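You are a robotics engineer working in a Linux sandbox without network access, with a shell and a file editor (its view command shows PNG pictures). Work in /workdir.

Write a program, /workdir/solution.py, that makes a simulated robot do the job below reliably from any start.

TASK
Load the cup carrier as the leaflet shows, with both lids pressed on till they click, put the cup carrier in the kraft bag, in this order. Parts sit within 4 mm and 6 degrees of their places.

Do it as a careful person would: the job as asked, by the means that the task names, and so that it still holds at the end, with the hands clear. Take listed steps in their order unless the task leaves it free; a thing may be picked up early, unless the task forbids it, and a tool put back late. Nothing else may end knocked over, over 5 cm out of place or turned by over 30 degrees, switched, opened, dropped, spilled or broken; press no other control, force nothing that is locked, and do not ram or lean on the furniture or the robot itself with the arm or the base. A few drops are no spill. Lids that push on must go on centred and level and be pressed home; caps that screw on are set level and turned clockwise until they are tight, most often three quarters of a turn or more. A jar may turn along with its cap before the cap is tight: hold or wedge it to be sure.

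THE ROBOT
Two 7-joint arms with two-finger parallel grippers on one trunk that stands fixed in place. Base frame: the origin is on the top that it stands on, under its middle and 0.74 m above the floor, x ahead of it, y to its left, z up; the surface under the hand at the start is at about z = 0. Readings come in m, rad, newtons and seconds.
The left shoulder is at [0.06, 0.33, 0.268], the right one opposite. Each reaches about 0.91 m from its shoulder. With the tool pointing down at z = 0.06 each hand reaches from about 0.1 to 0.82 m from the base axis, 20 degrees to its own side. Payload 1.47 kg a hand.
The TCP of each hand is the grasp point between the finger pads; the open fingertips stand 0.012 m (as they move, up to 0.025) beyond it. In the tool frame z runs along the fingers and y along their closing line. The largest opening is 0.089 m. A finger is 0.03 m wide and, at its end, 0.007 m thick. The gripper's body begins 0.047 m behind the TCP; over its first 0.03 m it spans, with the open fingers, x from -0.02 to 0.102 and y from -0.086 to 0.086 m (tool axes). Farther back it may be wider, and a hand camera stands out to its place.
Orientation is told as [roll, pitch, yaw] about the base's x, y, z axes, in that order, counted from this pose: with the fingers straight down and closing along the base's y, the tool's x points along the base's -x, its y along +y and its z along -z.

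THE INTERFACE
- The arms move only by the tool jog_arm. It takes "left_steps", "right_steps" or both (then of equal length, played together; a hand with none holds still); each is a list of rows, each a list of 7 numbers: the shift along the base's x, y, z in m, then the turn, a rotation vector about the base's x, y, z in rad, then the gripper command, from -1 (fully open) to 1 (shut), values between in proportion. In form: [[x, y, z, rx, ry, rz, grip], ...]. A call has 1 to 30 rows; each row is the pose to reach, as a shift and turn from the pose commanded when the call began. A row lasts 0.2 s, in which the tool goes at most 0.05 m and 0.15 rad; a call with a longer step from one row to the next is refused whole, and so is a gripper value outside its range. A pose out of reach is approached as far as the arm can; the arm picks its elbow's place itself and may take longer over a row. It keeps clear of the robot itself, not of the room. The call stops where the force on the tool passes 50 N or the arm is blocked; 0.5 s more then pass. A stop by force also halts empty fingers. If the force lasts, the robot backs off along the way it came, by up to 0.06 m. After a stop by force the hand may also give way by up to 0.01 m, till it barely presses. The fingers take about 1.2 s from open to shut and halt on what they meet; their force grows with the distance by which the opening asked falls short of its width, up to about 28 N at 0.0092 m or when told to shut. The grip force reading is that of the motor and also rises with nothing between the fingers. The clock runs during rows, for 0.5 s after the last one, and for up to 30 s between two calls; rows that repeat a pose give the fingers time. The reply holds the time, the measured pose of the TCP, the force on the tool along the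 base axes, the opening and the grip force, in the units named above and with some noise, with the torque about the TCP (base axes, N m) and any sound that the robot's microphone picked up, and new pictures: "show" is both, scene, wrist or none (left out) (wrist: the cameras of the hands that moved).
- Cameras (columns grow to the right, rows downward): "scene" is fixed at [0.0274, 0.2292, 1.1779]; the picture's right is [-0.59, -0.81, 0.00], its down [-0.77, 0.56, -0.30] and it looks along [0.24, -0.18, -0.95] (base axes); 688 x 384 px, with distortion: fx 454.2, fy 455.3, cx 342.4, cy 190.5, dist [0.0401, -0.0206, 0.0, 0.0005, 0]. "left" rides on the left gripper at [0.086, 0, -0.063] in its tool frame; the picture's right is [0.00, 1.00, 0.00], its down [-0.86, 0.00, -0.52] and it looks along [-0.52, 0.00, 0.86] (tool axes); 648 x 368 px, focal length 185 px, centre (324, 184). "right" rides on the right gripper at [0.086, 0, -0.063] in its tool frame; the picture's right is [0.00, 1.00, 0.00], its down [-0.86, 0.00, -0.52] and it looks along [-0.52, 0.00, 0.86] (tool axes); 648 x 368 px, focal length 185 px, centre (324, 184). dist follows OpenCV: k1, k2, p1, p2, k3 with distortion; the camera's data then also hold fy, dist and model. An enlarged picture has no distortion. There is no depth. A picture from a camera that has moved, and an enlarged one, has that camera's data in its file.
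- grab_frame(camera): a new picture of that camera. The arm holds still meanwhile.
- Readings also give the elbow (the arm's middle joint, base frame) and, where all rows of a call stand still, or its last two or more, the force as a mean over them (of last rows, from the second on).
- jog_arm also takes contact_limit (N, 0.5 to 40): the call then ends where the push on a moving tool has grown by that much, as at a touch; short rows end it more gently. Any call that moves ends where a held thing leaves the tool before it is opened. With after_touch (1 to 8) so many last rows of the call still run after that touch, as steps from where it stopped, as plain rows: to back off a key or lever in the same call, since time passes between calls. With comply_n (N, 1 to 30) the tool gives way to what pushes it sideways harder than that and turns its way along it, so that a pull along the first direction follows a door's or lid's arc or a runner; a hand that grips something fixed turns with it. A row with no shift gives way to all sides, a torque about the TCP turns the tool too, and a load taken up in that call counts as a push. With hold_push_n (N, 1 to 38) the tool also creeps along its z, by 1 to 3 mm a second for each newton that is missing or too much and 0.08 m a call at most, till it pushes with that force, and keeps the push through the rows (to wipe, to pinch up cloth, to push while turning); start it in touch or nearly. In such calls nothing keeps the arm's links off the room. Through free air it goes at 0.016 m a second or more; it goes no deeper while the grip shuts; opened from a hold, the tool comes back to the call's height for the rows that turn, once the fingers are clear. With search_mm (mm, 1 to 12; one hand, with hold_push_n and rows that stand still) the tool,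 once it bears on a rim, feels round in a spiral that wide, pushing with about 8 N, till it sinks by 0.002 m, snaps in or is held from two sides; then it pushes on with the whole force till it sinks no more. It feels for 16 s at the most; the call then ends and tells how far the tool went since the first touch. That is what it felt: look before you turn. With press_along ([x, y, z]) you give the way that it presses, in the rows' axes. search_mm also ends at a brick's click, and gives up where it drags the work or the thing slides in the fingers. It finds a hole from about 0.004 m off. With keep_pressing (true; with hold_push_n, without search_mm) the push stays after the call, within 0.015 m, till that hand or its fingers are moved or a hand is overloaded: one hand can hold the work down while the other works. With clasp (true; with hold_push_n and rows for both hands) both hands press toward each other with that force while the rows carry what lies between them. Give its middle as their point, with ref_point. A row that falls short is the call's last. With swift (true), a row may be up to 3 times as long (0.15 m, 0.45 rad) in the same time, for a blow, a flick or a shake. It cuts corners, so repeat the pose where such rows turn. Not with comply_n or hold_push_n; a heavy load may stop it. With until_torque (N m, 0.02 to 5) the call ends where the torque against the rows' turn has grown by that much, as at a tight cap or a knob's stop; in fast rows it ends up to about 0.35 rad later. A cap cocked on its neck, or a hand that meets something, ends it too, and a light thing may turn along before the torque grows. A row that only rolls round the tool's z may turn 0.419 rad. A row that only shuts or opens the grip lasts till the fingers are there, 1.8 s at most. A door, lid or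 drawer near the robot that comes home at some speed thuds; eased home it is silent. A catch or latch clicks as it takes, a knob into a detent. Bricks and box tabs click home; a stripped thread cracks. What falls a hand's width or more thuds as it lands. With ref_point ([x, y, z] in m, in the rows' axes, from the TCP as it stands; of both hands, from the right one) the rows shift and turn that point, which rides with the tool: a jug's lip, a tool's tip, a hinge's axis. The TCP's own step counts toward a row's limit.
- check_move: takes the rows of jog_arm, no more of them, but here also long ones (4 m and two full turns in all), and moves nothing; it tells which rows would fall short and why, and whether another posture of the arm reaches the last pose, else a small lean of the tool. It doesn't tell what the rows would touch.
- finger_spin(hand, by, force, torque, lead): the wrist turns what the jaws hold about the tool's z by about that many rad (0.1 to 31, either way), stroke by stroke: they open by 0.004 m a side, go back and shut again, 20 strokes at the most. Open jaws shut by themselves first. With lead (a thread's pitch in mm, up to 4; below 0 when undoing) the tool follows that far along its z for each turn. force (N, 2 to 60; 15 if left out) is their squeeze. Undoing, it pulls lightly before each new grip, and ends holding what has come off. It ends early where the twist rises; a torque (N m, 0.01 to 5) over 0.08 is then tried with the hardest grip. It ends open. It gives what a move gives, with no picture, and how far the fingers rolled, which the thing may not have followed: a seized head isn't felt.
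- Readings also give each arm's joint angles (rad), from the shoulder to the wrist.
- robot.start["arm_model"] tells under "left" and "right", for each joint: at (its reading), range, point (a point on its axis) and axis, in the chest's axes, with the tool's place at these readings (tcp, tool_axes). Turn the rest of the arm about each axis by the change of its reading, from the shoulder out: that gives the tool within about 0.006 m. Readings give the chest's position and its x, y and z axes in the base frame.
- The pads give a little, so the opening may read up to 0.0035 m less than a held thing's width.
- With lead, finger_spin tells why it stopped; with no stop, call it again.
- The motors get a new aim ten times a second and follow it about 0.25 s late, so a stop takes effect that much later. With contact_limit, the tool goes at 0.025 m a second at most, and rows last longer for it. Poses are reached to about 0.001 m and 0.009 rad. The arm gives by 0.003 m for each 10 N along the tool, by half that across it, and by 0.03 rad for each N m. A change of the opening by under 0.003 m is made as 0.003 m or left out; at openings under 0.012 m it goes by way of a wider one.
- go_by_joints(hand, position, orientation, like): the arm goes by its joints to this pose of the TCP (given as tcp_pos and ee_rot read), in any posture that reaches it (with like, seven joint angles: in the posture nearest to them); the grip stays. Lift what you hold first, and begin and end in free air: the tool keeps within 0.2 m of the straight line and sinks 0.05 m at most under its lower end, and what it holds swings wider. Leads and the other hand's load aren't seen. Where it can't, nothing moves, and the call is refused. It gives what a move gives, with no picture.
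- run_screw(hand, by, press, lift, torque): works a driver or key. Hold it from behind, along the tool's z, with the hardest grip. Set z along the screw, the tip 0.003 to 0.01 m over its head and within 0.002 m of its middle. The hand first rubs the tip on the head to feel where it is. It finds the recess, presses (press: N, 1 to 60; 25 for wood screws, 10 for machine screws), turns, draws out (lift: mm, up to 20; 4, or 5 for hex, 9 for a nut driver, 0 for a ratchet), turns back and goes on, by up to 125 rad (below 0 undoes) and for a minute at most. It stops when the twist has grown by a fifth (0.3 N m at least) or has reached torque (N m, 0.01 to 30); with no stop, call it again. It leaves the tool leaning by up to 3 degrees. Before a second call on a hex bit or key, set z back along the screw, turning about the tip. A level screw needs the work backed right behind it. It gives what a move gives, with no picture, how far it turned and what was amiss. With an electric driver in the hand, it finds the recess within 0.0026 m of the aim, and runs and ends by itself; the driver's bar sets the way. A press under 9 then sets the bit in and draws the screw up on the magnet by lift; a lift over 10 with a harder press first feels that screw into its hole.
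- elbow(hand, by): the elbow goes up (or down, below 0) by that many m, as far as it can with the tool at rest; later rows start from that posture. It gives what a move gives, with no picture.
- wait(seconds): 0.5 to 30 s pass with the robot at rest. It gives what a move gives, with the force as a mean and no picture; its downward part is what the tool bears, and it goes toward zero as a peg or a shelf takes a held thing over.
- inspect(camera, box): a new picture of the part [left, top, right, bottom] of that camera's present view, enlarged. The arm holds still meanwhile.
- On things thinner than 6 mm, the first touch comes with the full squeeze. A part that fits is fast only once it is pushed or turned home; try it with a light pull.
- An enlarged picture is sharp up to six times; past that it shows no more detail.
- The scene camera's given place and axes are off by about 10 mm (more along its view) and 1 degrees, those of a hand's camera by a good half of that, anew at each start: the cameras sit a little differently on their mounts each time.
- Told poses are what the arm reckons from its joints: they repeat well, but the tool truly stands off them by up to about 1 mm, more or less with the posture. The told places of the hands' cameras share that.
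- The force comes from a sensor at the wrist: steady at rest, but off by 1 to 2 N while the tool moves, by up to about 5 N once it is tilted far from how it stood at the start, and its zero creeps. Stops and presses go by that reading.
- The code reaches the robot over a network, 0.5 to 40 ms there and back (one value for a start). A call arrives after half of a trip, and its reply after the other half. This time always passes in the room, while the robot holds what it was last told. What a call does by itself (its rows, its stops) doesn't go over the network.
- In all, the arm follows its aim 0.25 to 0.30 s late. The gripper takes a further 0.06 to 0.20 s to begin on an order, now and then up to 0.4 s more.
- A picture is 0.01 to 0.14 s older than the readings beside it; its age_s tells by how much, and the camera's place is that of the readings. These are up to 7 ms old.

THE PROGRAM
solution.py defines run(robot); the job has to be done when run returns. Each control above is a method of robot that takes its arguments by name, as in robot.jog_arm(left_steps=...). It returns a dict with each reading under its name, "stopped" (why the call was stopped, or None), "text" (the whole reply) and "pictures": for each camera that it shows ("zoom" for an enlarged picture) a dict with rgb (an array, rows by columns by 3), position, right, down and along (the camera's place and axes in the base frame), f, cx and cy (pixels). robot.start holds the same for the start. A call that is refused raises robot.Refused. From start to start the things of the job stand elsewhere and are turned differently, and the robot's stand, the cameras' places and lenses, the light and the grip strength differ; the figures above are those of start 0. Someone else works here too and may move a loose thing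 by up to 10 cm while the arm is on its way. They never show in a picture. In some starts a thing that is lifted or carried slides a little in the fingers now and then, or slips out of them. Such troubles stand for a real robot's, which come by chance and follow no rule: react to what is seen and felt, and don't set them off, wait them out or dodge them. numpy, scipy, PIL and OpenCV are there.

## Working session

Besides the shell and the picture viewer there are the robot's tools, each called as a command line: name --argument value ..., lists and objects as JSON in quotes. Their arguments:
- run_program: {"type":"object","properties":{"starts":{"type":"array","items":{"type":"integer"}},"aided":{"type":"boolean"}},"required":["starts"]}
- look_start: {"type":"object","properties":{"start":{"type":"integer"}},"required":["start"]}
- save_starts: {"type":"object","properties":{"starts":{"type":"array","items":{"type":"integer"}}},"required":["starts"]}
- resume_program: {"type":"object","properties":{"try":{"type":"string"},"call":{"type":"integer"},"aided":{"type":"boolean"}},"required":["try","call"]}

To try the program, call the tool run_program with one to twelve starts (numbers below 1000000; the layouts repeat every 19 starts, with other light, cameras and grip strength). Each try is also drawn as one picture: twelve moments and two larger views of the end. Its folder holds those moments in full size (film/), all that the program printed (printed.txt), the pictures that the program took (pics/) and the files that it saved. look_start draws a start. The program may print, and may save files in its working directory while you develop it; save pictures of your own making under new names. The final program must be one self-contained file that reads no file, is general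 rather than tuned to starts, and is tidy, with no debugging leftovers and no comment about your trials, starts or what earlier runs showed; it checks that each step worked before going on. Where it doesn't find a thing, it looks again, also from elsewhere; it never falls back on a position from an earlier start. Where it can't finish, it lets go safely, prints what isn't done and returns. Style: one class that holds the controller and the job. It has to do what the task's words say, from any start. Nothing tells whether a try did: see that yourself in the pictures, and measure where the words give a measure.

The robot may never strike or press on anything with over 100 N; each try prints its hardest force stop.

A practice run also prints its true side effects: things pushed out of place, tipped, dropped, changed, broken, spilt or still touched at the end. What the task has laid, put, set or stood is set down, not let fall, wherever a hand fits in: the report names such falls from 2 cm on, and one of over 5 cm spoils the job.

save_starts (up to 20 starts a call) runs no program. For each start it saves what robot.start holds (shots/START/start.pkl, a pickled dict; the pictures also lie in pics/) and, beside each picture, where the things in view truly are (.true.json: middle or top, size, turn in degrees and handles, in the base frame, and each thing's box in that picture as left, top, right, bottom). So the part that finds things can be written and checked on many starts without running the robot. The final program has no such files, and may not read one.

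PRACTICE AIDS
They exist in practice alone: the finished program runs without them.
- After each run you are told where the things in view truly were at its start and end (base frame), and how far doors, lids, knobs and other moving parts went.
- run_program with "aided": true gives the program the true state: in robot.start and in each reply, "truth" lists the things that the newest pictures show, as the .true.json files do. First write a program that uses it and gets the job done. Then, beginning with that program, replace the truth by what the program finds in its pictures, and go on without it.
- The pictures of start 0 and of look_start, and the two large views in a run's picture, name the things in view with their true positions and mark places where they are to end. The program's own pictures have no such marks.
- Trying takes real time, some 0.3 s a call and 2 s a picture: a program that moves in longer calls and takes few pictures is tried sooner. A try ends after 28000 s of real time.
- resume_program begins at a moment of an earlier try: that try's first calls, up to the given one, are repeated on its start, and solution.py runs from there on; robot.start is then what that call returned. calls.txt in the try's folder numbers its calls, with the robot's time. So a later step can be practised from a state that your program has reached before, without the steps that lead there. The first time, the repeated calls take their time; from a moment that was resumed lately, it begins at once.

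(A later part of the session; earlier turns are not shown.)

```bash
cd /workdir; cat src/70_job.py; cat dev/trace.py; cat build.sh
```

```text
    # ------------------------------------------------------------------------------ handling

    def rise(self):
        """Take the working hand straight up to where it can travel."""
        tool = self.tool(self.working)
        up = max(self.hover - tool[2, 3], headroom(self.held.kind, tool @ np.linalg.inv(self.way.tool)) if self.held else 0)
        if up > 0.002:
            self.glide(self.working, pose(Z * up) @ tool, 0.02 if self.held else 0.03)

    def check_grip(self):
        """Let the held thing follow the hand, or raise Missing if the fingers have lost it."""
        thing = self.held
        thing.frame = self.tool(self.working) @ np.linalg.inv(self.way.tool)
        if self.reply[self.working + "_grip_width"] < self.way.gripped - 0.004:
            self.held, origin = None, self.way.origin
            near = np.linalg.norm(origin.frame[:2, 3] - thing.frame[:2, 3]) < 0.05
            thing.base, thing.place = (origin.base, origin.place) if near else (None, pose(thing.frame[:3, 3] * [1, 1, 0]))
            raise Missing(thing)

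    def measure_grasp(self, view):
        """See how the held thing sits in the fingers now; it may have slid and turned between them."""
        self.check_grip()
        thing, before = self.held, self.held.frame
        views, pinch, axes = [self.close_up(view, moved(before, SKINS[thing.kind]), 20)], moved(before, self.way.point), view.tool[:3, :3]
        starts = [(3 * slide + 0.15 * abs(turn) + 0.08 * bool(slide or turn), pose(-Z * slide) @ about(pinch, axes[:, 1] * turn) @ before)
                  for slide, turn in product((0, 0.004, 0.008, 0.012), (0, -0.06, 0.06, -0.14, 0.14, -0.25, 0.25))]
        if self.fit(thing, views, 0.003, GRIPPED, axes) > 0.7 or self.fit_from(thing, starts, views, 0.003, GRIPPED, axes) > 0.22:
            self.way.tool = np.linalg.inv(thing.frame) @ view.tool
        self.check_grip()

    def approach(self, hand, way, station):
        """Bring a hand, opened for a hold, above a station; tells whether it got there."""
        self.use(hand)
        self.grip(hand, way.spread)
        self.hover = self.tool_at(hand, station.above)[0, 2, 3]
        return self.travel(hand, station.above)

    def pinch(self, thing, way):
        """Go the last stretch to a thing and shut the fingers on it; tells whether they hold it."""
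        hand = self.working
        if not self.reach(hand, steadied(thing.frame, way.point) @ way.tool):
            return False
        gripped = self.grip(hand, max(way.width - 0.011, 0))
        if abs(gripped - way.width) > 0.0045:
            self.grip(hand, way.spread)
            return False
        grasp = np.linalg.inv(self.tool(hand)) @ thing.frame
        point = moved(grasp, way.point)
        grasp = pose(-Y * point[1]) @ about(point, np.cross(grasp[:3, :3] @ way.tool[:3, 1], Y)) @ grasp
        self.way = SimpleNamespace(tool=np.linalg.inv(grasp), point=way.point, width=way.width, cost=0, gripped=gripped,
                                   origin=Thing(thing.kind, thing.place, thing.base))
        self.held, thing.base = thing, None
        return True

    def take(self, plan):
        """Pick a thing up as planned; tells whether it is in hand."""
        thing, hand, way = plan.thing, plan.hand, plan.way
        if thing.kind != "carrier":
            thing.frame = thing.frame @ np.linalg.inv(steadied(thing.frame, way.point)) @ plan.pick.tool @ np.linalg.inv(way.tool)
        if not self.approach(hand, way, plan.pick):
            return False
        self.watch(thing)
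        if not self.glide(hand, pose(Z * 0.04) @ steadied(thing.frame, way.point) @ way.tool, 0.02):
            return False
        self.watch(thing)
        if not self.pinch(thing, way):
            return False
        self.rise()
        self.check_grip()
        return True

    def hand_over(self):
        """Pass the held lid, which was upside down, to the other hand in free air; the hand that ends empty is parked."""
        lid, way, giver, taker = self.held, HOLDS["lid"][0], self.working, OTHER[self.working]
        quarter = ROUND[6 * SIDE[giver]]

        def level_with(hand, tool):
            postures, good = self.solve(hand, tool, [LEVEL])
            return good[0] and self.travel(hand, postures[0])

        if not level_with(giver, pose(MEETING, X * SIDE[giver] * np.pi / 2) @ quarter @ self.way.tool):
            return
        self.measure_grasp(self.look())
        self.held, self.working, lid.frame = None, taker, lid.frame @ quarter
        self.grip(taker, way.spread)
        near = level_with(taker, lid.frame @ pose(Z * 0.12) @ way.tool) and self.glide(taker, lid.frame @ pose(Z * 0.04) @ way.tool, 0.02)
        seen = near and self.fit(lid, [self.close_up(self.look(), moved(lid.frame, SKINS["lid"]))], 0.005, PROPPED) > SURE
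        empty = giver if seen and self.pinch(lid, way) else taker
        self.held = None
        self.grip(empty, OPEN)
        self.glide(empty, self.tool(empty) @ pose(-Z * 0.1), 0.02)
        self.use(OTHER[empty])
        self.held = lid
        self.check_grip()

    def felt(self):
        """The force and the torque on the working hand at rest."""
        self.call("wait", seconds=0.5)
        return np.array([self.reply[self.working + name] for name in ("_contact_force", "_ft_torque")])

    def lower(self, tool):
        """Let the held thing down until it bears on something; tells whether that is at this tool pose."""
        self.reach(self.working, pose(-Z * 0.0025) @ tool)
        return self.tool(self.working)[2, 3] - tool[2, 3] < 0.003

    def insert(self, tool):
        """Lower the held thing into its hole, trying a little to each side where it meets the rim; tells whether it went in."""
        for aside in NUDGES:
            self.glide(self.working, pose(aside + Z * APPROACH[self.held.kind]) @ tool, 0.01)
            if self.lower(pose(aside) @ tool):
                return True
            self.check_grip()
            if abs(self.held.frame[2, 3] - PLATE) > 0.006:
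                break
        return False

    def press_on(self, tool):
        """Ease the held lid over the rim that it meets at this tool pose and press it; tells whether it clicked.

        A lid that is centred sinks freely for a few mm. Else the torque tells on which side it has caught.
        """
        hand, rim, self.clicked = self.working, tool[2, 3], False
        for _ in range(8):
            self.reach(hand, pose(Z * 0.003) @ tool)
            if self.reply["stopped"]:
                return self.clicked
            self.glide(hand, pose(Z * 0.003) @ tool, 0.01)
            free = self.felt()
            self.glide(hand, pose(-Z * 0.0045) @ tool, 0.0015)
            force, torque = self.felt() - free
            self.check_grip()
            reached = self.tool(hand)[:3, 3]
            if reached[2] < rim - 0.0019 or self.clicked:
                break
            caught = reached + np.cross(force, torque) / max(force @ force, 1) - self.held.frame[:3, 3]
            rim, tool[:2, 3] = max(rim, reached[2]), reached[:2] + 0.001 * unit(caught[:2])
            self.jog(hand, [(0, 0, 0.007, 0, 0, 0)])
        else:
            return False
        for force in (22, 28, 34):
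            if not self.clicked:
                self.jog(hand, np.zeros((6, 6)), hold_push_n=force, press_along=[0, 0, -1])
        self.jog(hand, [(0, 0, GIVE * (self.felt() - free)[0, 2], 0, 0, 0)])
        return self.clicked

    def put(self, plan):
        """Set the held thing into its seat as planned and let go; tells whether it went in."""
        thing, hand, base = plan.thing, plan.hand, plan.seat.base
        seat = Thing(thing.kind, plan.seat.place, base)
        seat.frame = plan.place.tool @ np.linalg.inv(plan.way.tool)
        if not self.travel(hand, plan.place.above):
            return False
        self.hover = self.tool(hand)[2, 3]
        for shift in [] if seat.entry is None else seat.entry[1:3]:
            if not self.glide(hand, pose(shift) @ plan.place.tool, 0.01):
                return False
        over, points = pose(Z * (APPROACH[thing.kind] if base else 0.03)), SKINS[thing.kind]
        for _ in range(4):
            self.check_grip()
            self.measure_grasp(self.watch(base) if base else self.look())
            tool = seat.frame @ self.way.tool
            if np.linalg.norm(turn_between(plan.place.tool, tool)) > 0.1 or not self.glide(hand, over @ tool, 0.02):
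                return False
            if np.abs(moved(thing.frame, points) - moved(over @ seat.frame, points)).max() < 0.003:
                break
        pressed = thing.kind == "lid" and bool(base)
        if not (self.press_on if pressed else self.insert if seat.socketed else self.lower)(tool):
            return False
        self.check_grip()
        self.grip(hand, self.way.width + RELEASE)
        self.held, thing.base, thing.place = None, base, seat.place @ pose(-Z * 0.005 * pressed)
        self.rise()
        self.watch(thing)
        return True

    def straighten(self, straw):
        """Look closely at a straw in its hole; tells whether it stands upright. If not, pinch it along its lean."""
        seat = min(self.seats(straw), key=lambda seat: np.linalg.norm(seat.place[:3, 3] - straw.place[:3, 3]))
        leaning, straw.place = straw.place, seat.place
        plan = self.best_pick(straw, ROUND[np.abs(ROUND[:, :2, 1] @ leaning[:2, 2]) > 0.95 * lean(leaning) - 0.002])
        straw.place, upright = leaning, False
        if plan and self.approach(plan.hand, plan.way, plan.pick):
            hand, tool = plan.hand, plan.pick.tool
            seen = self.locate(straw, [self.close_up(self.look(), moved(seat.frame, SKINS["straw"]), 30)], 0.004) > SURE + 0.1
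            upright = seen and lean(straw.frame) < 0.04
            aligned = seen and not upright and abs(unit(straw.frame[:2, 2]) @ tool[:2, 1]) > 0.8
            if aligned and self.glide(hand, pose(Z * 0.04) @ tool, 0.02) and self.reach(hand, tool):
                self.grip(hand, 0)
                self.grip(hand, plan.way.spread)
        self.rise()
        return upright

    def push(self, thing):
        """Push a thing that no hand can grip to where it has more room, and raise Missing; return if there is no way."""
        plan = not thing.base and self.plan_push(thing)
        if plan:
            hand, tool = plan.hand, plan.station.tool
            self.failures.append((hand, tool))
            if self.approach(hand, plan.way, plan.station) and self.glide(hand, pose(Z * 0.08) @ tool, 0.02):
                self.watch(thing)
                if self.reach(hand, tool):
                    self.glide(hand, pose(plan.stroke) @ tool, 0.005, contact_limit=12)
                    self.glide(hand, pose(-0.01 * unit(plan.stroke)) @ self.tool(hand), 0.005)
                    thing.frame = pose(plan.shift) @ thing.frame
            raise Missing(thing)

    def let_go(self):
        """Stand whatever is held on a free spot, or else let it straight down, and draw the hand back."""
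        with suppress(Missing):
            plan = self.held and self.plan_shift(self.held, list(self.picks(self.held)))
            if plan:
                self.put(plan)
        if self.held:
            self.lower(pose(-Z * self.held.frame[2, 3]) @ self.tool(self.working))
            self.grip(self.working, self.way.width + RELEASE)
            self.held = None
        self.rise()

    # ------------------------------------------------------------------------------ the job

    def seats(self, thing):
        """The free places where a thing may end."""
        if thing.kind == "carrier":
            return [Thing(thing.kind, pose((x, 0, 0.001), Z * np.pi / 2), self.all("bag")[0]) for x in (0, 0.012)]
        if thing.kind == "lid":
            seats = [Thing(thing.kind, pose(Z * 0.115), cup) for cup in self.all("cup")]
        else:
            seats = [Thing(thing.kind, pose(seat), self.all("carrier")[0]) for seat in SEATS[thing.kind]]
        if thing.kind == "cup":
            return [seats[thing.colour == "green"]]
        return [seat for seat in seats if not any(other is not thing and other.base is seat.base and
                                                  np.linalg.norm(other.place[:2, 3] - seat.place[:2, 3]) < 0.01 for other in self.things)]

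    def seated(self, thing):
        """Whether a thing is in its place. A lid is given a cup for its base only once it has clicked."""
        middle = Z * SKINS[thing.kind][:, 2].max() / 2
        leeway = 0.025 if thing.kind == "carrier" else 0.01
        return any(thing.base is seat.base and lean(thing.place) < 0.15
                   and np.linalg.norm(moved(thing.place, middle) - moved(seat.place, middle)) < leeway for seat in self.seats(thing))

    def undone(self):
        parts = [thing for kind in ORDER for thing in sorted(self.all(kind), key=lambda thing: thing.colour != "red")]
        return [part for part in parts if not self.seated(part)]

    def advance(self, part):
        """Do the next move toward seating a part."""
        thing = self.held or part
        overturned = thing.kind == "lid" and (self.way.tool[2, 2] > 0 if self.held else thing.frame[2, 2] < 0)
        plan = self.best_pick(thing) if overturned else self.next_move(part)
        if not plan:
            if not self.held:
                self.push(part)
            raise Unfinished(f"no hand can bring a {part.kind} to its place")
        if not (self.held or self.take(plan)):
            self.give_up(plan.hand, plan.pick, plan.thing)
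        if overturned:
            self.hand_over()
        elif not self.put(plan):
            self.give_up(plan.hand, plan.place, plan.seat.base)

    def give_up(self, hand, station, target):
        """Note a station that failed and raise Missing; every other time its target is to be looked for again."""
        self.failures.append((hand, station.tool))
        raise Missing(target) if target and len(self.failures) % 2 == 0 else Missing()

    def recover(self, part, missing):
        """Draw back and look for the things that were not where they had been."""
        while missing:
            try:
                self.rise()
                thing = missing.pop(0)
                if not self.find_again(thing) and not thing.base and (thing is part or thing.kind in ("carrier", "bag")):
                    raise Unfinished(f"a {thing.kind} is nowhere to be seen")
            except Missing as more:
                missing += more.args
        self.rise()

    def pack(self):
        self.survey()
        tries = Counter()
        while self.undone():
            part = self.undone()[0]
            if not tries[part]:
                self.vouched, self.failures = [], []
            tries[part] += 1
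            if tries[part] > 14:
                raise Unfinished(f"a {part.kind} does not go into its place")
            try:
                self.advance(part)
            except Missing as missing:
                self.recover(part, list(missing.args))
        for straw in self.all("straw"):
            if not any(self.straighten(straw) for _ in range(7)):
                print("A straw was not seen to stand upright in its hole.")

    def work(self):
        try:
            self.pack()
        except (Unfinished, self.robot.Refused) as reason:
            self.let_go()
            left = [part.kind for part in self.undone()] if self.ground else ORDER
            print(f"Stopped, since {reason}. Not in place: {', '.join(left)}.")
        self.park(self.working)


def run(robot):
    Packer(robot).work()


# ---- development trace
import pickle, time, traceback, sys
np.set_printoptions(precision=1, suppress=True, linewidth=200)
NAMES = {'cup carrier': 'carrier', 'black tea cup': 'cup', 'green tea cup': 'cup', 'syrup vial': 'vial', 'paper-wrapped straw': 'straw',
         'napkin bundle': 'napkin', 'sip lid': 'lid', 'kraft bag': 'bag', 'leaflet': 'leaflet', 'straw stand': 'stand'}
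MID = dict(carrier=0.0885, cup=0.0575, vial=0.035, straw=0.075, napkin=0.045, lid=0.01, bag=0.075, leaflet=0.133, stand=0.02)


class Spy:
    def __init__(s, robot, log):
        s.r, s.log, s.truth, s.start, s.Refused, s.n, s.time = robot, log, [], robot.start, robot.Refused, 0, 0

    def __getattr__(s, name):
        def f(**kw):
            s.n += 1
            try: r = getattr(s.r, name)(**kw)
            except s.Refused as e:
                s.log('  REFUSED', name, str(e)[:200]); raise
            s.time = r.get('time', s.time)
            if r.get('truth') is not None and r.get('pictures'): s.truth = r['truth']
            heard = [l for l in r['text'].split('\n') if l.startswith('heard')]
            if r['stopped'] or heard or 'hold_push_n' in kw:
                h = 'left' if 'left_steps' in kw or kw.get('hand') == 'left' else 'right'
                s.log('  ', name, str(r['stopped'])[:110], heard, np.array(r.get(h + '_tcp_pos', 0)) * 1e3, r.get(h + '_contact_force'), r.get(h + '_grip_width'))
            return r
        return f


class Traced(Packer):
    def __init__(s, robot):
        s.file = open('trace.txt', 'w'); s.fits = []; s.snaps = []; s.depth = 0; s.quiet = False
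        super().__init__(Spy(robot, s.log))

    def log(s, *a):
        print('%4d %5.0f' % (s.robot.n, s.robot.time), *a, file=s.file, flush=True)

    def err(s, thing):
        c = moved(thing.frame, Z * MID[thing.kind])
        T = [t for t in s.robot.truth if NAMES.get(t['name']) == thing.kind]
        if not T: return ''
        t = min(T, key=lambda t: np.linalg.norm(c - t['centre']))
        return 'err %s tilt %.1f/%s' % ((c - t['centre']) * 1e3, np.degrees(np.arccos(min(thing.frame[2, 2], 1))), t.get('tilt'))

    def fit(s, thing, views, reach, leeway=STANDING, axes=np.eye(3)):
        before = thing.frame
        state = [(t.kind, t.frame, t is thing) for t in s.things]
        q = super().fit(thing, views, reach, leeway, axes)
        if len(views) == 1 and not s.quiet:
            zoom = views[0].focal > 190
            n = sum(len(e) for _, e in s.sightings(thing, views))
            if zoom or n > 0.3 * len(EDGES[thing.kind]):
                d = (moved(thing.frame, Z * MID[thing.kind]) - moved(before, Z * MID[thing.kind])) @ axes * 1e3
                if zoom or q < 0.36:
                    s.log('   fit#%d' % len(s.fits), 'HELD' if leeway is GRIPPED else 'zoom' if zoom else 'wide', thing.kind, 'q %.2f n %d' % (q, n), 'd', d, np.degrees(turn_between(before, thing.frame) @ axes), s.err(thing))
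                s.fits.append(dict(kind=thing.kind, before=before, after=thing.frame, view=views[0], reach=reach, leeway=leeway, axes=axes, q=q, state=state,
                                   mounts={h: m.copy() for h, m in s.mounts.items()}, truth=s.robot.truth, call=s.robot.n))
        return q

    def survey(s):
        super().survey()
        s.log('survey', [(t.kind, t.colour, (t.frame[:3, 3] * 1e3).round().tolist()) for t in s.things])

    def take(s, plan):
        thing = plan.thing
        s.log('TAKE', thing.kind, plan.hand, 'lean %.0f' % np.degrees(lean(plan.pick.tool @ DOWN)), 'margins %.2f %.2f' % (plan.pick.margin, getattr(plan, 'place', plan.pick).margin), thing.frame[:3, 3] * 1e3, '->', hasattr(plan, 'seat') and plan.seat.base and plan.seat.base.kind)
        r = super().take(plan)
        if not r: s.log('  NOT TAKEN', s.reply[plan.hand + '_grip_width']); print('not taken', thing.kind, s.robot.n)
        return r

    def put(s, plan):
        thing = plan.thing
        s.log('PUT', thing.kind, plan.seat.base and plan.seat.base.kind, 'width %.4f' % s.way.gripped)
        r = super().put(plan)
        s.log('  done' if r else '  NOT IN', thing.place[:3, 3] * 1e3, 'lean %.1f' % np.degrees(lean(thing.place)))
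        if not r: print('not in', thing.kind, s.robot.n)
        elif not s.seated(thing): print('shifted' if not plan.seat.base else 'NOT SEATED', thing.kind, s.robot.n)
        return r

    def measure_grasp(s, view):
        s.check_grip()
        thing = s.held; before = thing.frame; s.quiet = True; n = len(s.fits)
        state = [(t.kind, t.frame, t is thing) for t in s.things]
        super().measure_grasp(view)
        s.quiet = False
        axes = view.tool[:3, :3]; after = thing.frame
        q = Packer.fit(s, thing, [s.zoomed], 0.002, GRIPPED, axes); thing.frame = after
        d = (moved(after, s.way.point) - moved(before, s.way.point)) @ axes * 1e3
        s.log('   fit#%d' % n, 'HELD', thing.kind, 'q %.2f' % q, 'd', d, np.degrees(turn_between(before, after) @ axes), s.err(thing))
        s.fits.append(dict(kind=thing.kind, before=before, after=after, view=s.zoomed, reach=0.003, leeway=GRIPPED, axes=axes, q=q, state=state, gripped=s.way.gripped,
                           mounts={h: m.copy() for h, m in s.mounts.items()}, truth=s.robot.truth, call=s.robot.n))

    def fit_from(s, thing, starts, views, *a):
        if len(starts) < 2 or s.quiet: return super().fit_from(thing, starts, views, *a)
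        before = thing.frame; s.quiet = True; q = super().fit_from(thing, starts, views, *a); s.quiet = False
        if len(views) == 1:
            s.log('   fit#%d' % len(s.fits), 'multi', thing.kind, 'q %.2f' % q, s.err(thing))
            s.fits.append(dict(kind=thing.kind, before=before, after=thing.frame, view=views[0], reach=a[0], leeway=a[1], axes=np.eye(3), q=q, state=[(t.kind, t.frame, t is thing) for t in s.things],
                               mounts={h: m.copy() for h, m in s.mounts.items()}, truth=s.robot.truth, call=s.robot.n))
        return q

    def straighten(s, straw):
        s.snap('straighten'); n = s.robot.n; r = super().straighten(straw); s.log('STRAIGHTEN', r, s.robot.n - n, 'calls'); return r

    def grip(s, hand, opening):
        r = super().grip(hand, opening)
        if np.linalg.norm(s.reply[hand + '_contact_force']) > 5: s.log('  grip force', s.reply[hand + '_contact_force'])
        return r

    def close_up(s, *a, **k):
        s.zoomed = super().close_up(*a, **k); return s.zoomed

    def snap(s, tag, **extra):
        index = {id(t): i for i, t in enumerate(s.things)}
        way = s.held and {k: v for k, v in vars(s.way).items() if k != 'origin'}
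        s.snaps.append(dict(tag=tag, call=s.robot.n, things=[(t.kind, t.place, index.get(id(t.base)), t.colour) for t in s.things], held=index.get(id(s.held)), way=way,
                            reply={k: v for k, v in s.reply.items() if k != 'pictures'}, mounts={h: m.copy() for h, m in s.mounts.items()},
                            opening=dict(s.opening), working=s.working, truth=s.robot.truth, start={k: v for k, v in s.robot.start.items() if k != 'pictures'},
                            ground=s.ground and s.ground.points, failures=list(s.failures), hover=s.hover, **extra))
        s.log('  snap#%d' % (len(s.snaps) - 1), tag)

    def travel(s, hand, goal):
        r = super().travel(hand, goal)
        if not r: s.snap('travel failed', hand=hand, goal=goal)
        return r

    def advance(s, part):
        s.snap('advance ' + part.kind, part=s.things.index(part))
        try: super().advance(part)
        except Missing as m:
            s.log('  MISSING', [t.kind for t in m.args]); raise

    def glide(s, hand, target, *a, **k):
        r = super().glide(hand, target, *a, **k)
        if not r and not s.reply['stopped'] and np.linalg.norm(s.tool(hand)[:3, 3] - target[:3, 3]) > 0.0045:
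            s.log('  SHORT', (s.tool(hand)[:3, 3] - target[:3, 3]) * 1e3, s.reply['text'][:300].replace('\n', ' | ')); s.snap('short', hand=hand, target=target)
        return r

    def search(s, thing, views, spot, radius):
        s.snap('search ' + thing.kind, thing=s.things.index(thing), views=[{k: v for k, v in vars(v).items() if k != 'features'} for v in views], spot=spot, radius=radius)
        t = time.process_time(); R = super().search(thing, views, spot, radius); r = max(R, key=lambda e: e[0], default=(0, None))
        s.log('  search %.2f' % r[0], r[1] is not None and (r[1][:3, 3] * 1e3, '%.0f' % np.degrees(lean(r[1]))), '%.0fs' % (time.process_time() - t)); return R

    def hand_over(s):
        h = s.working; s.log('HAND OVER'); super().hand_over(); s.log('  passed', h != s.working, s.way.gripped); print('hand over', h != s.working, s.robot.n)

    def push(s, thing):
        s.log("PUSH", thing.kind); print("push", thing.kind, s.robot.n); super().push(thing)

    def find_again(s, thing):
        before = thing.frame
        s.log('FIND AGAIN', thing.kind); print('find again', thing.kind, s.robot.n)
        r = super().find_again(thing)
        s.log('  found', r, (thing.frame[:3, 3] - before[:3, 3]) * 1e3, s.err(thing), [(t['centre'], t.get('tilt')) for t in s.robot.truth if NAMES.get(t['name']) == thing.kind]); return r


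def finish(c, job):
    try: job()
    except Exception:
        traceback.print_exc(file=c.file); traceback.print_exc(limit=-2, file=sys.stdout)
    finally:
        for f in c.fits:
            if not isinstance(f['view'], dict): f['view'] = vars(f['view'])
        pickle.dump(c.fits, open('fits.pkl', 'wb')); pickle.dump(c.snaps, open('snaps.pkl', 'wb')); c.file.close()


def run(robot):
    c = Traced(robot); finish(c, c.work)
#!/bin/sh
# usage: build.sh [extra files]  -> solution.py
cd /workdir; cat src/[0-9]*.py > dev/sol.py; cat dev/sol.py "$@" > solution.py
```

```bash
cd /workdir; ./build.sh dev/trace.py; python3 -c "import solution"; cat dev/tr.sh
```

```text
#!/bin/sh
# tr.sh RUN START FROM TO
awk -v a=$3 -v b=$4 '$1>=a && $1<=b' /workdir/runs/$(printf %03d $1)_start$2/trace.txt | sed 's/the force on the tool changed by as much as was asked[^[]*/TOUCH /; s/; the commanded pose is now the measured one//; s/jog_arm stopped in/stop/' | cut -c1-190
```

run_program --starts '[57,58,59,60,61,62,63,64,69,70]' --aided true

```text
start 57: the program ran to its end; ended at 607 s after 459 calls; force stops 0; side effects: none; picture: runs/044_start57/film.png
truly, at the start (base frame, m): cup carrier middle [0.266, -0.155, 0.089], turned -19.0 degrees; black tea cup middle [0.265, 0.016, 0.058], turned -67.0 degrees; syrup vial middle [0.437, 0.349, 0.035], turned 159.0 degrees; green tea cup middle [0.176, 0.116, 0.058], turned 2.0 degrees; syrup vial middle [0.171, 0.26, 0.035], turned -115.0 degrees; paper-wrapped straw middle [0.409, 0.272, 0.08], turned -74.0 degrees; paper-wrapped straw middle [0.361, 0.258, 0.08], turned -74.0 degrees; napkin bundle middle [0.289, 0.238, 0.05], turned -164.0 degrees; sip lid middle [0.406, 0.027, 0.01], turned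 -129.0 degrees; sip lid middle [0.007, 0.131, 0.01], turned -161.0 degrees; kraft bag middle [0.259, -0.41, 0.075]
truly, at the end (base frame, m): cup carrier middle [0.258, -0.411, 0.089], turned -90.0 degrees; black tea cup middle [0.24, -0.358, 0.07], turned -6.0 degrees; syrup vial middle [0.295, -0.362, 0.047], turned -126.0 degrees; green tea cup middle [0.241, -0.463, 0.07], turned 2.0 degrees; syrup vial middle [0.296, -0.46, 0.047], turned -176.0 degrees; paper-wrapped straw middle [0.295, -0.33, 0.087], turned 60.0 degrees; paper-wrapped straw middle [0.294, -0.491, 0.087], turned 45.0 degrees; napkin bundle middle [0.296, -0.41, 0.057], turned -90.0 degrees; sip lid middle [0.241, -0.463, 0.132], turned 171.0 degrees; sip lid middle [0.24, -0.358, 0.132], turned 78.0 degrees; kraft bag middle [0.258, -0.41, 0.075]
shifted napkin 183

start 58: the program ran to its end; ended at 659 s after 504 calls; force stops 0; side effects: none; picture: runs/044_start58/film.png
truly, at the start (base frame, m): cup carrier middle [0.315, -0.249, 0.089], turned -103.0 degrees; black tea cup middle [0.352, -0.047, 0.058], turned 69.0 degrees; syrup vial middle [0.094, 0.166, 0.035], turned -49.0 degrees; green tea cup middle [0.244, 0.286, 0.058], turned -59.0 degrees; syrup vial middle [0.365, 0.191, 0.035], turned -105.0 degrees; paper-wrapped straw middle [0.423, 0.115, 0.08], turned -84.0 degrees; paper-wrapped straw middle [0.373, 0.109, 0.08], turned -84.0 degrees; napkin bundle middle [0.298, 0.101, 0.05], turned -174.0 degrees; sip lid middle [0.075, -0.171, 0.01], turned 110.0 degrees; sip lid middle [0.24, -0.079, 0.01], turned 123.0 degrees; kraft bag middle [0.259, -0.51, 0.075]
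truly, at the end (base frame, m): cup carrier middle [0.267, -0.511, 0.089], turned -90.0 degrees; black tea cup middle [0.249, -0.459, 0.07], turned -157.0 degrees; syrup vial middle [0.304, -0.56, 0.047], turned -19.0 degrees; green tea cup middle [0.249, -0.564, 0.07], turned -180.0 degrees; syrup vial middle [0.305, -0.462, 0.047], turned -105.0 degrees; paper-wrapped straw middle [0.303, -0.432, 0.087], turned -120.0 degrees; paper-wrapped straw middle [0.304, -0.59, 0.087], turned -134.0 degrees; napkin bundle middle [0.305, -0.512, 0.057], turned 90.0 degrees; sip lid middle [0.249, -0.459, 0.132], turned -41.0 degrees; sip lid middle [0.249, -0.564, 0.132], turned -117.0 degrees; kraft bag middle [0.257, -0.512, 0.07]
shifted carrier 188

start 59: the program ran to its end; ended at 732 s after 565 calls; force stops 0; side effects: none; picture: runs/044_start59/film.png
truly, at the start (base frame, m): cup carrier middle [0.355, 0.156, 0.089], turned 92.0 degrees; black tea cup middle [0.358, 0.468, 0.058], turned -86.0 degrees; syrup vial middle [0.148, 0.658, 0.035], turned 158.0 degrees; green tea cup middle [0.271, 0.47, 0.058], turned -2.0 degrees; syrup vial middle [0.083, 0.692, 0.035], turned 158.0 degrees; paper-wrapped straw middle [0.19, 0.447, 0.08], turned -117.0 degrees; paper-wrapped straw middle [0.145, 0.47, 0.08], turned -117.0 degrees; napkin bundle middle [0.078, 0.503, 0.05], turned 153.0 degrees; sip lid middle [0.236, 0.059, 0.01], turned -90.0 degrees; sip lid middle [0.146, 0.244, 0.01], turned 157.0 degrees; kraft bag middle [0.259, -0.11, 0.075]
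truly, at the end (base frame, m): cup carrier middle [0.257, -0.11, 0.089], turned 89.0 degrees; black tea cup middle [0.273, -0.161, 0.07], turned -147.0 degrees; syrup vial middle [0.219, -0.159, 0.047], turned -113.0 degrees; green tea cup middle [0.274, -0.058, 0.07], turned 14.0 degrees; syrup vial middle [0.22, -0.061, 0.047], turned 158.0 degrees; paper-wrapped straw middle [0.22, -0.19, 0.087], turned -60.0 degrees; paper-wrapped straw middle [0.221, -0.03, 0.087], turned -106.0 degrees; napkin bundle middle [0.22, -0.111, 0.057], turned -90.0 degrees; sip lid middle [0.273, -0.161, 0.132], turned 104.0 degrees; sip lid middle [0.274, -0.058, 0.132], turned 113.0 degrees; kraft bag middle [0.257, -0.109, 0.075]
find again cup 281
shifted carrier 389

start 60: the program ran to its end; ended at 659 s after 513 calls; force stops 1, the hardest at 60 N; side effects: none; picture: runs/044_start60/film.png
truly, at the start (base frame, m): cup carrier middle [0.237, 0.211, 0.089], turned 16.0 degrees; black tea cup middle [0.408, 0.359, 0.058], turned -55.0 degrees; syrup vial middle [0.078, 0.554, 0.035], turned 159.0 degrees; green tea cup middle [0.302, 0.668, 0.058], turned -52.0 degrees; syrup vial middle [0.129, 0.588, 0.035], turned 80.0 degrees; paper-wrapped straw middle [0.356, 0.529, 0.08], turned -59.0 degrees; paper-wrapped straw middle [0.314, 0.503, 0.08], turned -59.0 degrees; napkin bundle middle [0.249, 0.464, 0.05], turned -149.0 degrees; sip lid middle [0.177, 0.356, 0.01], turned -164.0 degrees; sip lid middle [0.077, 0.682, 0.01], turned 15.0 degrees; kraft bag middle [0.259, -0.11, 0.075]
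truly, at the end (base frame, m): cup carrier middle [0.255, -0.111, 0.086], turned 90.0 degrees; black tea cup middle [0.271, -0.164, 0.07], turned -56.0 degrees; syrup vial middle [0.217, -0.16, 0.047], turned 23.0 degrees; green tea cup middle [0.272, -0.06, 0.07], turned 67.0 degrees; syrup vial middle [0.217, -0.061, 0.047], turned 95.0 degrees; paper-wrapped straw middle [0.218, -0.191, 0.087], turned 30.0 degrees; paper-wrapped straw middle [0.219, -0.03, 0.087], turned 105.0 degrees; napkin bundle middle [0.218, -0.111, 0.057], turned -90.0 degrees; sip lid middle [0.271, -0.06, 0.132], turned -104.0 degrees; sip lid middle [0.271, -0.164, 0.132], turned 120.0 degrees; kraft bag middle [0.261, -0.112, 0.073]
not in napkin 172
shifted napkin 188
shifted carrier 215

start 61: the program ran to its end; ended at 659 s after 489 calls; force stops 0; side effects: none; picture: runs/044_start61/film.png
truly, at the start (base frame, m): cup carrier middle [0.37, -0.136, 0.089], turned 51.0 degrees; black tea cup middle [0.064, -0.073, 0.058], turned -42.0 degrees; syrup vial middle [0.12, 0.086, 0.035], turned 19.0 degrees; green tea cup middle [0.211, -0.102, 0.058], turned -24.0 degrees; syrup vial middle [0.24, 0.066, 0.035], turned -78.0 degrees; paper-wrapped straw middle [0.043, 0.172, 0.08], turned -60.0 degrees; paper-wrapped straw middle [0.0, 0.147, 0.08], turned -60.0 degrees; napkin bundle middle [-0.064, 0.109, 0.05], turned -150.0 degrees; sip lid middle [0.292, -0.006, 0.01], turned -129.0 degrees; sip lid middle [0.158, 0.19, 0.01], turned -42.0 degrees; kraft bag middle [0.473, -0.319, 0.075]; leaflet middle [0.415, 0.233, 0.133], turned -43.0 degrees
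truly, at the end (base frame, m): cup carrier middle [0.469, -0.325, 0.089], turned 136.0 degrees; black tea cup middle [0.519, -0.349, 0.07], turned 170.0 degrees; syrup vial middle [0.479, -0.385, 0.047], turned 49.0 degrees; green tea cup middle [0.443, -0.276, 0.07], turned -172.0 degrees; syrup vial middle [0.408, -0.318, 0.047], turned 148.0 degrees; paper-wrapped straw middle [0.501, -0.407, 0.087], turned -103.0 degrees; paper-wrapped straw middle [0.386, -0.294, 0.087], turned 107.0 degrees; napkin bundle middle [0.443, -0.352, 0.057], turned 136.0 degrees; sip lid middle [0.519, -0.349, 0.132], turned -38.0 degrees; sip lid middle [0.443, -0.276, 0.132], turned -130.0 degrees; kraft bag middle [0.471, -0.319, 0.073]
shifted napkin 157
shifted carrier 216

start 62: the program ran to its end; ended at 634 s after 500 calls; force stops 0; side effects: none; picture: runs/044_start62/film.png
truly, at the start (base frame, m): cup carrier middle [0.347, -0.094, 0.089], turned -12.0 degrees; black tea cup middle [0.41, 0.303, 0.058], turned -78.0 degrees; syrup vial middle [0.353, 0.425, 0.035], turned 5.0 degrees; green tea cup middle [0.205, 0.323, 0.058], turned -161.0 degrees; syrup vial middle [0.111, 0.11, 0.035], turned -77.0 degrees; paper-wrapped straw middle [0.315, 0.193, 0.08], turned -94.0 degrees; paper-wrapped straw middle [0.265, 0.196, 0.08], turned -94.0 degrees; napkin bundle middle [0.19, 0.202, 0.05], turned 176.0 degrees; sip lid middle [0.2, 0.068, 0.01], turned 85.0 degrees; sip lid middle [0.335, 0.081, 0.01], turned -120.0 degrees; kraft bag middle [0.259, -0.41, 0.075]; leaflet middle [0.603, -0.057, 0.133], turned -93.0 degrees
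truly, at the end (base frame, m): cup carrier middle [0.256, -0.405, 0.089], turned 92.0 degrees; black tea cup middle [0.274, -0.456, 0.07], turned -87.0 degrees; syrup vial middle [0.22, -0.455, 0.047], turned -151.0 degrees; green tea cup middle [0.27, -0.352, 0.07], turned -21.0 degrees; syrup vial middle [0.218, -0.357, 0.047], turned 155.0 degrees; paper-wrapped straw middle [0.223, -0.486, 0.087], turned 83.0 degrees; paper-wrapped straw middle [0.217, -0.325, 0.087], turned 50.0 degrees; napkin bundle middle [0.218, -0.407, 0.057], turned 91.0 degrees; sip lid middle [0.27, -0.352, 0.132], turned 120.0 degrees; sip lid middle [0.274, -0.456, 0.132], turned 97.0 degrees; kraft bag middle [0.256, -0.407, 0.073]
shifted carrier 185
find again carrier 443

start 63: the program ran to its end; ended at 798 s after 599 calls; force stops 0; side effects: none; picture: runs/044_start63/film.png
truly, at the start (base frame, m): cup carrier middle [0.322, -0.068, 0.089], turned 141.0 degrees; black tea cup middle [0.285, 0.233, 0.058], turned -123.0 degrees; syrup vial middle [0.179, 0.235, 0.035], turned 143.0 degrees; green tea cup middle [0.388, 0.15, 0.058], turned -106.0 degrees; syrup vial middle [0.328, 0.443, 0.035], turned -121.0 degrees; paper-wrapped straw middle [0.33, 0.335, 0.08], turned -90.0 degrees; paper-wrapped straw middle [0.28, 0.335, 0.08], turned -90.0 degrees; napkin bundle middle [0.205, 0.335, 0.05], turned 180.0 degrees; sip lid middle [0.032, 0.184, 0.01], turned -131.0 degrees; sip lid middle [0.401, 0.264, 0.01], turned -3.0 degrees; kraft bag middle [0.259, -0.31, 0.075]; leaflet middle [0.616, 0.104, 0.133], turned -91.0 degrees
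truly, at the end (base frame, m): cup carrier middle [0.267, -0.314, 0.089], turned -89.0 degrees; black tea cup middle [0.248, -0.262, 0.07], turned 102.0 degrees; syrup vial middle [0.304, -0.265, 0.047], turned 8.0 degrees; green tea cup middle [0.252, -0.366, 0.07], turned -75.0 degrees; syrup vial middle [0.305, -0.362, 0.047], turned 144.0 degrees; paper-wrapped straw middle [0.304, -0.394, 0.087], turned 106.0 degrees; paper-wrapped straw middle [0.303, -0.234, 0.087], turned 138.0 degrees; napkin bundle middle [0.306, -0.312, 0.057], turned 90.0 degrees; sip lid middle [0.248, -0.262, 0.132], turned -85.0 degrees; sip lid middle [0.252, -0.366, 0.132], turned -60.0 degrees; kraft bag middle [0.257, -0.31, 0.07]
shifted carrier 219
find again cup 289
find again lid 382

start 64: the program ran to its end; ended at 696 s after 529 calls; force stops 0; side effects: none; picture: runs/044_start64/film.png
truly, at the start (base frame, m): cup carrier middle [0.211, 0.048, 0.089], turned -129.0 degrees; black tea cup middle [0.367, 0.243, 0.058], turned 180.0 degrees; syrup vial middle [0.172, 0.553, 0.035], turned 86.0 degrees; green tea cup middle [0.335, 0.329, 0.058], turned 35.0 degrees; syrup vial middle [0.181, 0.488, 0.035], turned -119.0 degrees; paper-wrapped straw middle [0.384, 0.45, 0.08], turned -84.0 degrees; paper-wrapped straw middle [0.334, 0.445, 0.08], turned -84.0 degrees; napkin bundle middle [0.26, 0.437, 0.05], turned -174.0 degrees; sip lid middle [0.196, 0.258, 0.01], turned 57.0 degrees; sip lid middle [0.071, 0.512, 0.01], turned -144.0 degrees; kraft bag middle [0.259, -0.21, 0.075]; leaflet middle [0.565, 0.135, 0.133], turned -82.0 degrees
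truly, at the end (base frame, m): cup carrier middle [0.268, -0.21, 0.089], turned 90.0 degrees; black tea cup middle [0.286, -0.262, 0.07], turned 180.0 degrees; syrup vial middle [0.231, -0.162, 0.047], turned -80.0 degrees; green tea cup middle [0.285, -0.159, 0.07], turned 59.0 degrees; syrup vial middle [0.231, -0.259, 0.047], turned 16.0 degrees; paper-wrapped straw middle [0.23, -0.132, 0.087], turned 120.0 degrees; paper-wrapped straw middle [0.232, -0.29, 0.087], turned 151.0 degrees; napkin bundle middle [0.232, -0.21, 0.057], turned 91.0 degrees; sip lid middle [0.286, -0.262, 0.132], turned -18.0 degrees; sip lid middle [0.285, -0.159, 0.132], turned -130.0 degrees; kraft bag middle [0.256, -0.211, 0.075]
shifted napkin 183
find again cup 252

start 69: the program ran to its end; ended at 698 s after 509 calls; force stops 1, the hardest at 54 N; side effects: none; picture: runs/044_start69/film.png
truly, at the start (base frame, m): cup carrier middle [0.287, -0.255, 0.089], turned 128.0 degrees; black tea cup middle [0.278, -0.087, 0.058], turned -111.0 degrees; syrup vial middle [0.387, 0.254, 0.035], turned -139.0 degrees; green tea cup middle [-0.014, 0.202, 0.058], turned -95.0 degrees; syrup vial middle [0.31, 0.237, 0.035], turned -160.0 degrees; paper-wrapped straw middle [0.376, 0.142, 0.08], turned -75.0 degrees; paper-wrapped straw middle [0.328, 0.128, 0.08], turned -75.0 degrees; napkin bundle middle [0.255, 0.109, 0.05], turned -165.0 degrees; sip lid middle [0.089, -0.165, 0.01], turned -157.0 degrees; sip lid middle [0.119, 0.044, 0.01], turned -6.0 degrees; kraft bag middle [0.259, -0.51, 0.075]
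truly, at the end (base frame, m): cup carrier middle [0.257, -0.513, 0.088], turned -91.0 degrees; black tea cup middle [0.24, -0.46, 0.07], turned -143.0 degrees; syrup vial middle [0.294, -0.563, 0.047], turned 146.0 degrees; green tea cup middle [0.24, -0.564, 0.07], turned -95.0 degrees; syrup vial middle [0.295, -0.464, 0.047], turned 50.0 degrees; paper-wrapped straw middle [0.293, -0.593, 0.087], turned -166.0 degrees; paper-wrapped straw middle [0.295, -0.433, 0.087], turned 90.0 degrees; napkin bundle middle [0.295, -0.513, 0.057], turned 89.0 degrees; sip lid middle [0.241, -0.46, 0.132], turned 156.0 degrees; sip lid middle [0.241, -0.564, 0.132], turned -66.0 degrees; kraft bag middle [0.256, -0.513, 0.07]
not in napkin 179
shifted napkin 195
shifted carrier 223

start 70: the program ran to its end; ended at 740 s after 541 calls; force stops 0; side effects: none; picture: runs/044_start70/film.png
truly, at the start (base frame, m): cup carrier middle [0.264, 0.013, 0.089], turned -171.0 degrees; black tea cup middle [0.386, 0.186, 0.058], turned -62.0 degrees; syrup vial middle [0.12, 0.574, 0.035], turned 135.0 degrees; green tea cup middle [0.26, 0.252, 0.058], turned -32.0 degrees; syrup vial middle [0.381, 0.425, 0.035], turned 130.0 degrees; paper-wrapped straw middle [0.287, 0.444, 0.08], turned -69.0 degrees; paper-wrapped straw middle [0.241, 0.426, 0.08], turned -69.0 degrees; napkin bundle middle [0.17, 0.399, 0.05], turned -159.0 degrees; sip lid middle [0.061, 0.158, 0.01], turned 154.0 degrees; sip lid middle [0.233, 0.561, 0.01], turned -73.0 degrees; kraft bag middle [0.259, -0.21, 0.075]
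truly, at the end (base frame, m): cup carrier middle [0.258, -0.21, 0.089], turned -91.0 degrees; black tea cup middle [0.242, -0.159, 0.07], turned -34.0 degrees; syrup vial middle [0.296, -0.162, 0.047], turned 177.0 degrees; green tea cup middle [0.24, -0.262, 0.07], turned -17.0 degrees; syrup vial middle [0.294, -0.259, 0.047], turned -7.0 degrees; paper-wrapped straw middle [0.295, -0.129, 0.087], turned 69.0 degrees; paper-wrapped straw middle [0.295, -0.289, 0.087], turned 89.0 degrees; napkin bundle middle [0.295, -0.211, 0.057], turned 90.0 degrees; sip lid middle [0.24, -0.262, 0.132], turned 4.0 degrees; sip lid middle [0.242, -0.159, 0.132], turned -164.0 degrees; kraft bag middle [0.256, -0.212, 0.07]
truly, parts that move: light switch rocker turns from -7 (shut) to 7 (open) degrees: 7 at the start, 7 to 7 on the way, 7 at the end
shifted carrier 157
find again carrier 436
```

```bash
cd /workdir; dev/tr.sh 44 60 145 190; echo; dev/tr.sh 44 69 155 197
```

```text
 145   193    fit#41 zoom carrier q 0.77 n 168 d [ 0.2  0.3 -0.7] [ 0.  -0.  -0.2] err [-0.5 -1.2 -1.2] tilt 0.0/0
 146   193    fit#42 HELD vial q 0.70 d [ 0.7 -0.1 -1. ] [ 0.  -0.3 -0. ] err [-1.1 -1.8  1. ] tilt 0.2/1
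 149   197    stop row 10 (left hand): TOUCH [] [177.4 229.4  93.1] [-0.1, 0.6, 1.2] 0.0221
 154   201    fit#47 zoom vial q 0.78 n 45 d [0.1 1.7 0.6] [ 0.1 -0.5  0. ] err [ 0.1 -1.2  0.6] tilt 0.5/0
 154   201   done [-48.1  37.6  12.6] lean 0.5
 154   201   snap#2 advance napkin
 154   201 TAKE napkin left lean 0 margins 0.90 0.07 [250.2 464.2   4.6] -> carrier
 158   236    fit#53 wide lid q 0.32 n 111 d [-0.4 -0.6  0. ] [-0. -0.  0.] err [-1.3 -1.5  0. ] tilt 0.0/0
 159   236    fit#54 zoom napkin q 0.74 n 26 d [-0.2 -0.5  0. ] [-0.5  0.8 -0.1] err [-0.3 -0.5 -0.4] tilt 0.2/0
 163   239    fit#59 zoom napkin q 0.65 n 26 d [-0.2  0.3  0. ] [ 0.2 -0.2  0.1] err [ 0.3 -0.1 -0.4] tilt 0.2/0
 166   246 PUT napkin carrier width 0.0131
 170   251    fit#63 zoom carrier q 0.74 n 221 d [-0.1  0.3 -0. ] [ 0.  -0.   0.1] err [-0.1 -0.2 -0.5] tilt 0.0/0
 171   251    fit#64 HELD napkin q 0.78 d [-0.2 -0.  -0.7] [-0.  -0.4 -0. ] err [ 0.3 -0.8  0.6] tilt 0.4/0
 172   253    stop row 7 (left hand): the force on the tool passed its limit at 60 N (the readings are from after the  [] [230.  242.4 184.7] [0.2, 0.0, -1.1] 0.0131
 172   253   NOT IN [225.  243.  190.6] lean 0.4
 172   253   MISSING []
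 173   254   snap#3 advance napkin
 173   254 PUT napkin None width 0.0131
 177   261    fit#65 HELD napkin q 0.77 d [-0.2  0.   0.1] [ 0. -0. -0.] err [ 0.  -1.3  0.9] tilt 0.3/1
 181   264    fit#66 HELD napkin q 0.78 d [ 0.3  0.  -0.1] [ 0.  0. -0.] err [ 0.1 -1.   0.1] tilt 0.2/0
 183   267    stop row 7 (left hand): TOUCH [] [399.8 120.6  94.6] [-0.2, 0.3, 0.9] 0.0131
 188   271    fit#68 zoom napkin q 0.91 n 34 d [ 0.1 -0.3 -1.3] [-0.   0.   0.5] err [-0.5 -1.5 -1.3] tilt 0.0/0
 188   271   done [399.7 120.9  -0. ] lean 0.0
 188   271   snap#4 advance napkin
 188   271 TAKE carrier left lean 0 margins 1.00 1.00 [236.9 210.8  -0. ] -> None

 156   222    stop row 10 (right hand): TOUCH [] [ 288.7 -316.2   89.1] [-0.2, 0.4, 1.0] 0.022
 161   226    fit#36 zoom vial q 0.83 n 45 d [-0.8  0.2  0.8] [ 0.4  0.2 -0. ] err [-0.  -0.9  0.8] tilt 0.5/0
 161   226   done [-48.1  36.4  12.8] lean 0.5
 161   226   snap#2 advance napkin
 161   226 TAKE napkin right lean 0 margins 1.00 0.07 [254.2 108.5   5.1] -> carrier
 166   261    fit#40 zoom napkin q 0.78 n 26 d [-0.   0.1 -0.4] [ 0.1 -0.2  0. ] err [ 0.3 -0.3 -0.3] tilt 0.2/0
 170   265    fit#43 zoom napkin q 0.61 n 26 d [ 0.7  0.  -0. ] [ 0.1 -0.3 -0. ] err [ 0.8 -0.1 -0.4] tilt 0.5/0
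 173   271 PUT napkin carrier width 0.0132
 177   277    fit#48 zoom carrier q 0.74 n 222 d [-0.1 -0.2  0.2] [-0.  -0.  -0.1] err [-0.3 -1.  -0.3] tilt 0.0/0
 178   277    fit#49 HELD napkin q 0.73 d [-0.2 -0.  -0.3] [-0. -0. -0.] err [-0.5  0.  -0.5] tilt 0.9/0
 179   280    stop row 7 (right hand): the force on the tool passed its limit at 54 N (the readings are from after the [] [ 266.1 -274.1  186.7] [-2.4, -0.7, 5.6] 0.0132
 179   280   NOT IN [ 258.1 -276.4  190.5] lean 0.9
 179   280   MISSING []
 180   281   snap#3 advance napkin
 180   281 PUT napkin None width 0.0132
 184   289    fit#50 HELD napkin q 0.80 d [ 0.5  0.  -0.5] [ 0.  -0.1  0. ] err [-0.1 -0.3  0.1] tilt 0.3/1
 188   292    fit#51 HELD napkin q 0.81 d [-0.2  0.   0.1] [ 0. -0.  0.] err [-0.4  0.1  0.6] tilt 0.2/1
 190   295    stop row 7 (right hand): TOUCH [] [ 380.1 -120.3   94.3] [-0.2, 0.1, 1.0] 0.0132
 195   299    fit#55 zoom napkin q 0.91 n 34 d [-0.  -0.1 -0.4] [-0. -0.  0.] err [-0.3 -0.6 -0.4] tilt 0.0/0
 195   299   done [ 378.6 -119.5   -0. ] lean 0.0
 195   299   snap#4 advance napkin
 195   299 TAKE carrier right lean 9 margins 1.00 1.00 [ 286.6 -255.    -0. ] -> None
```

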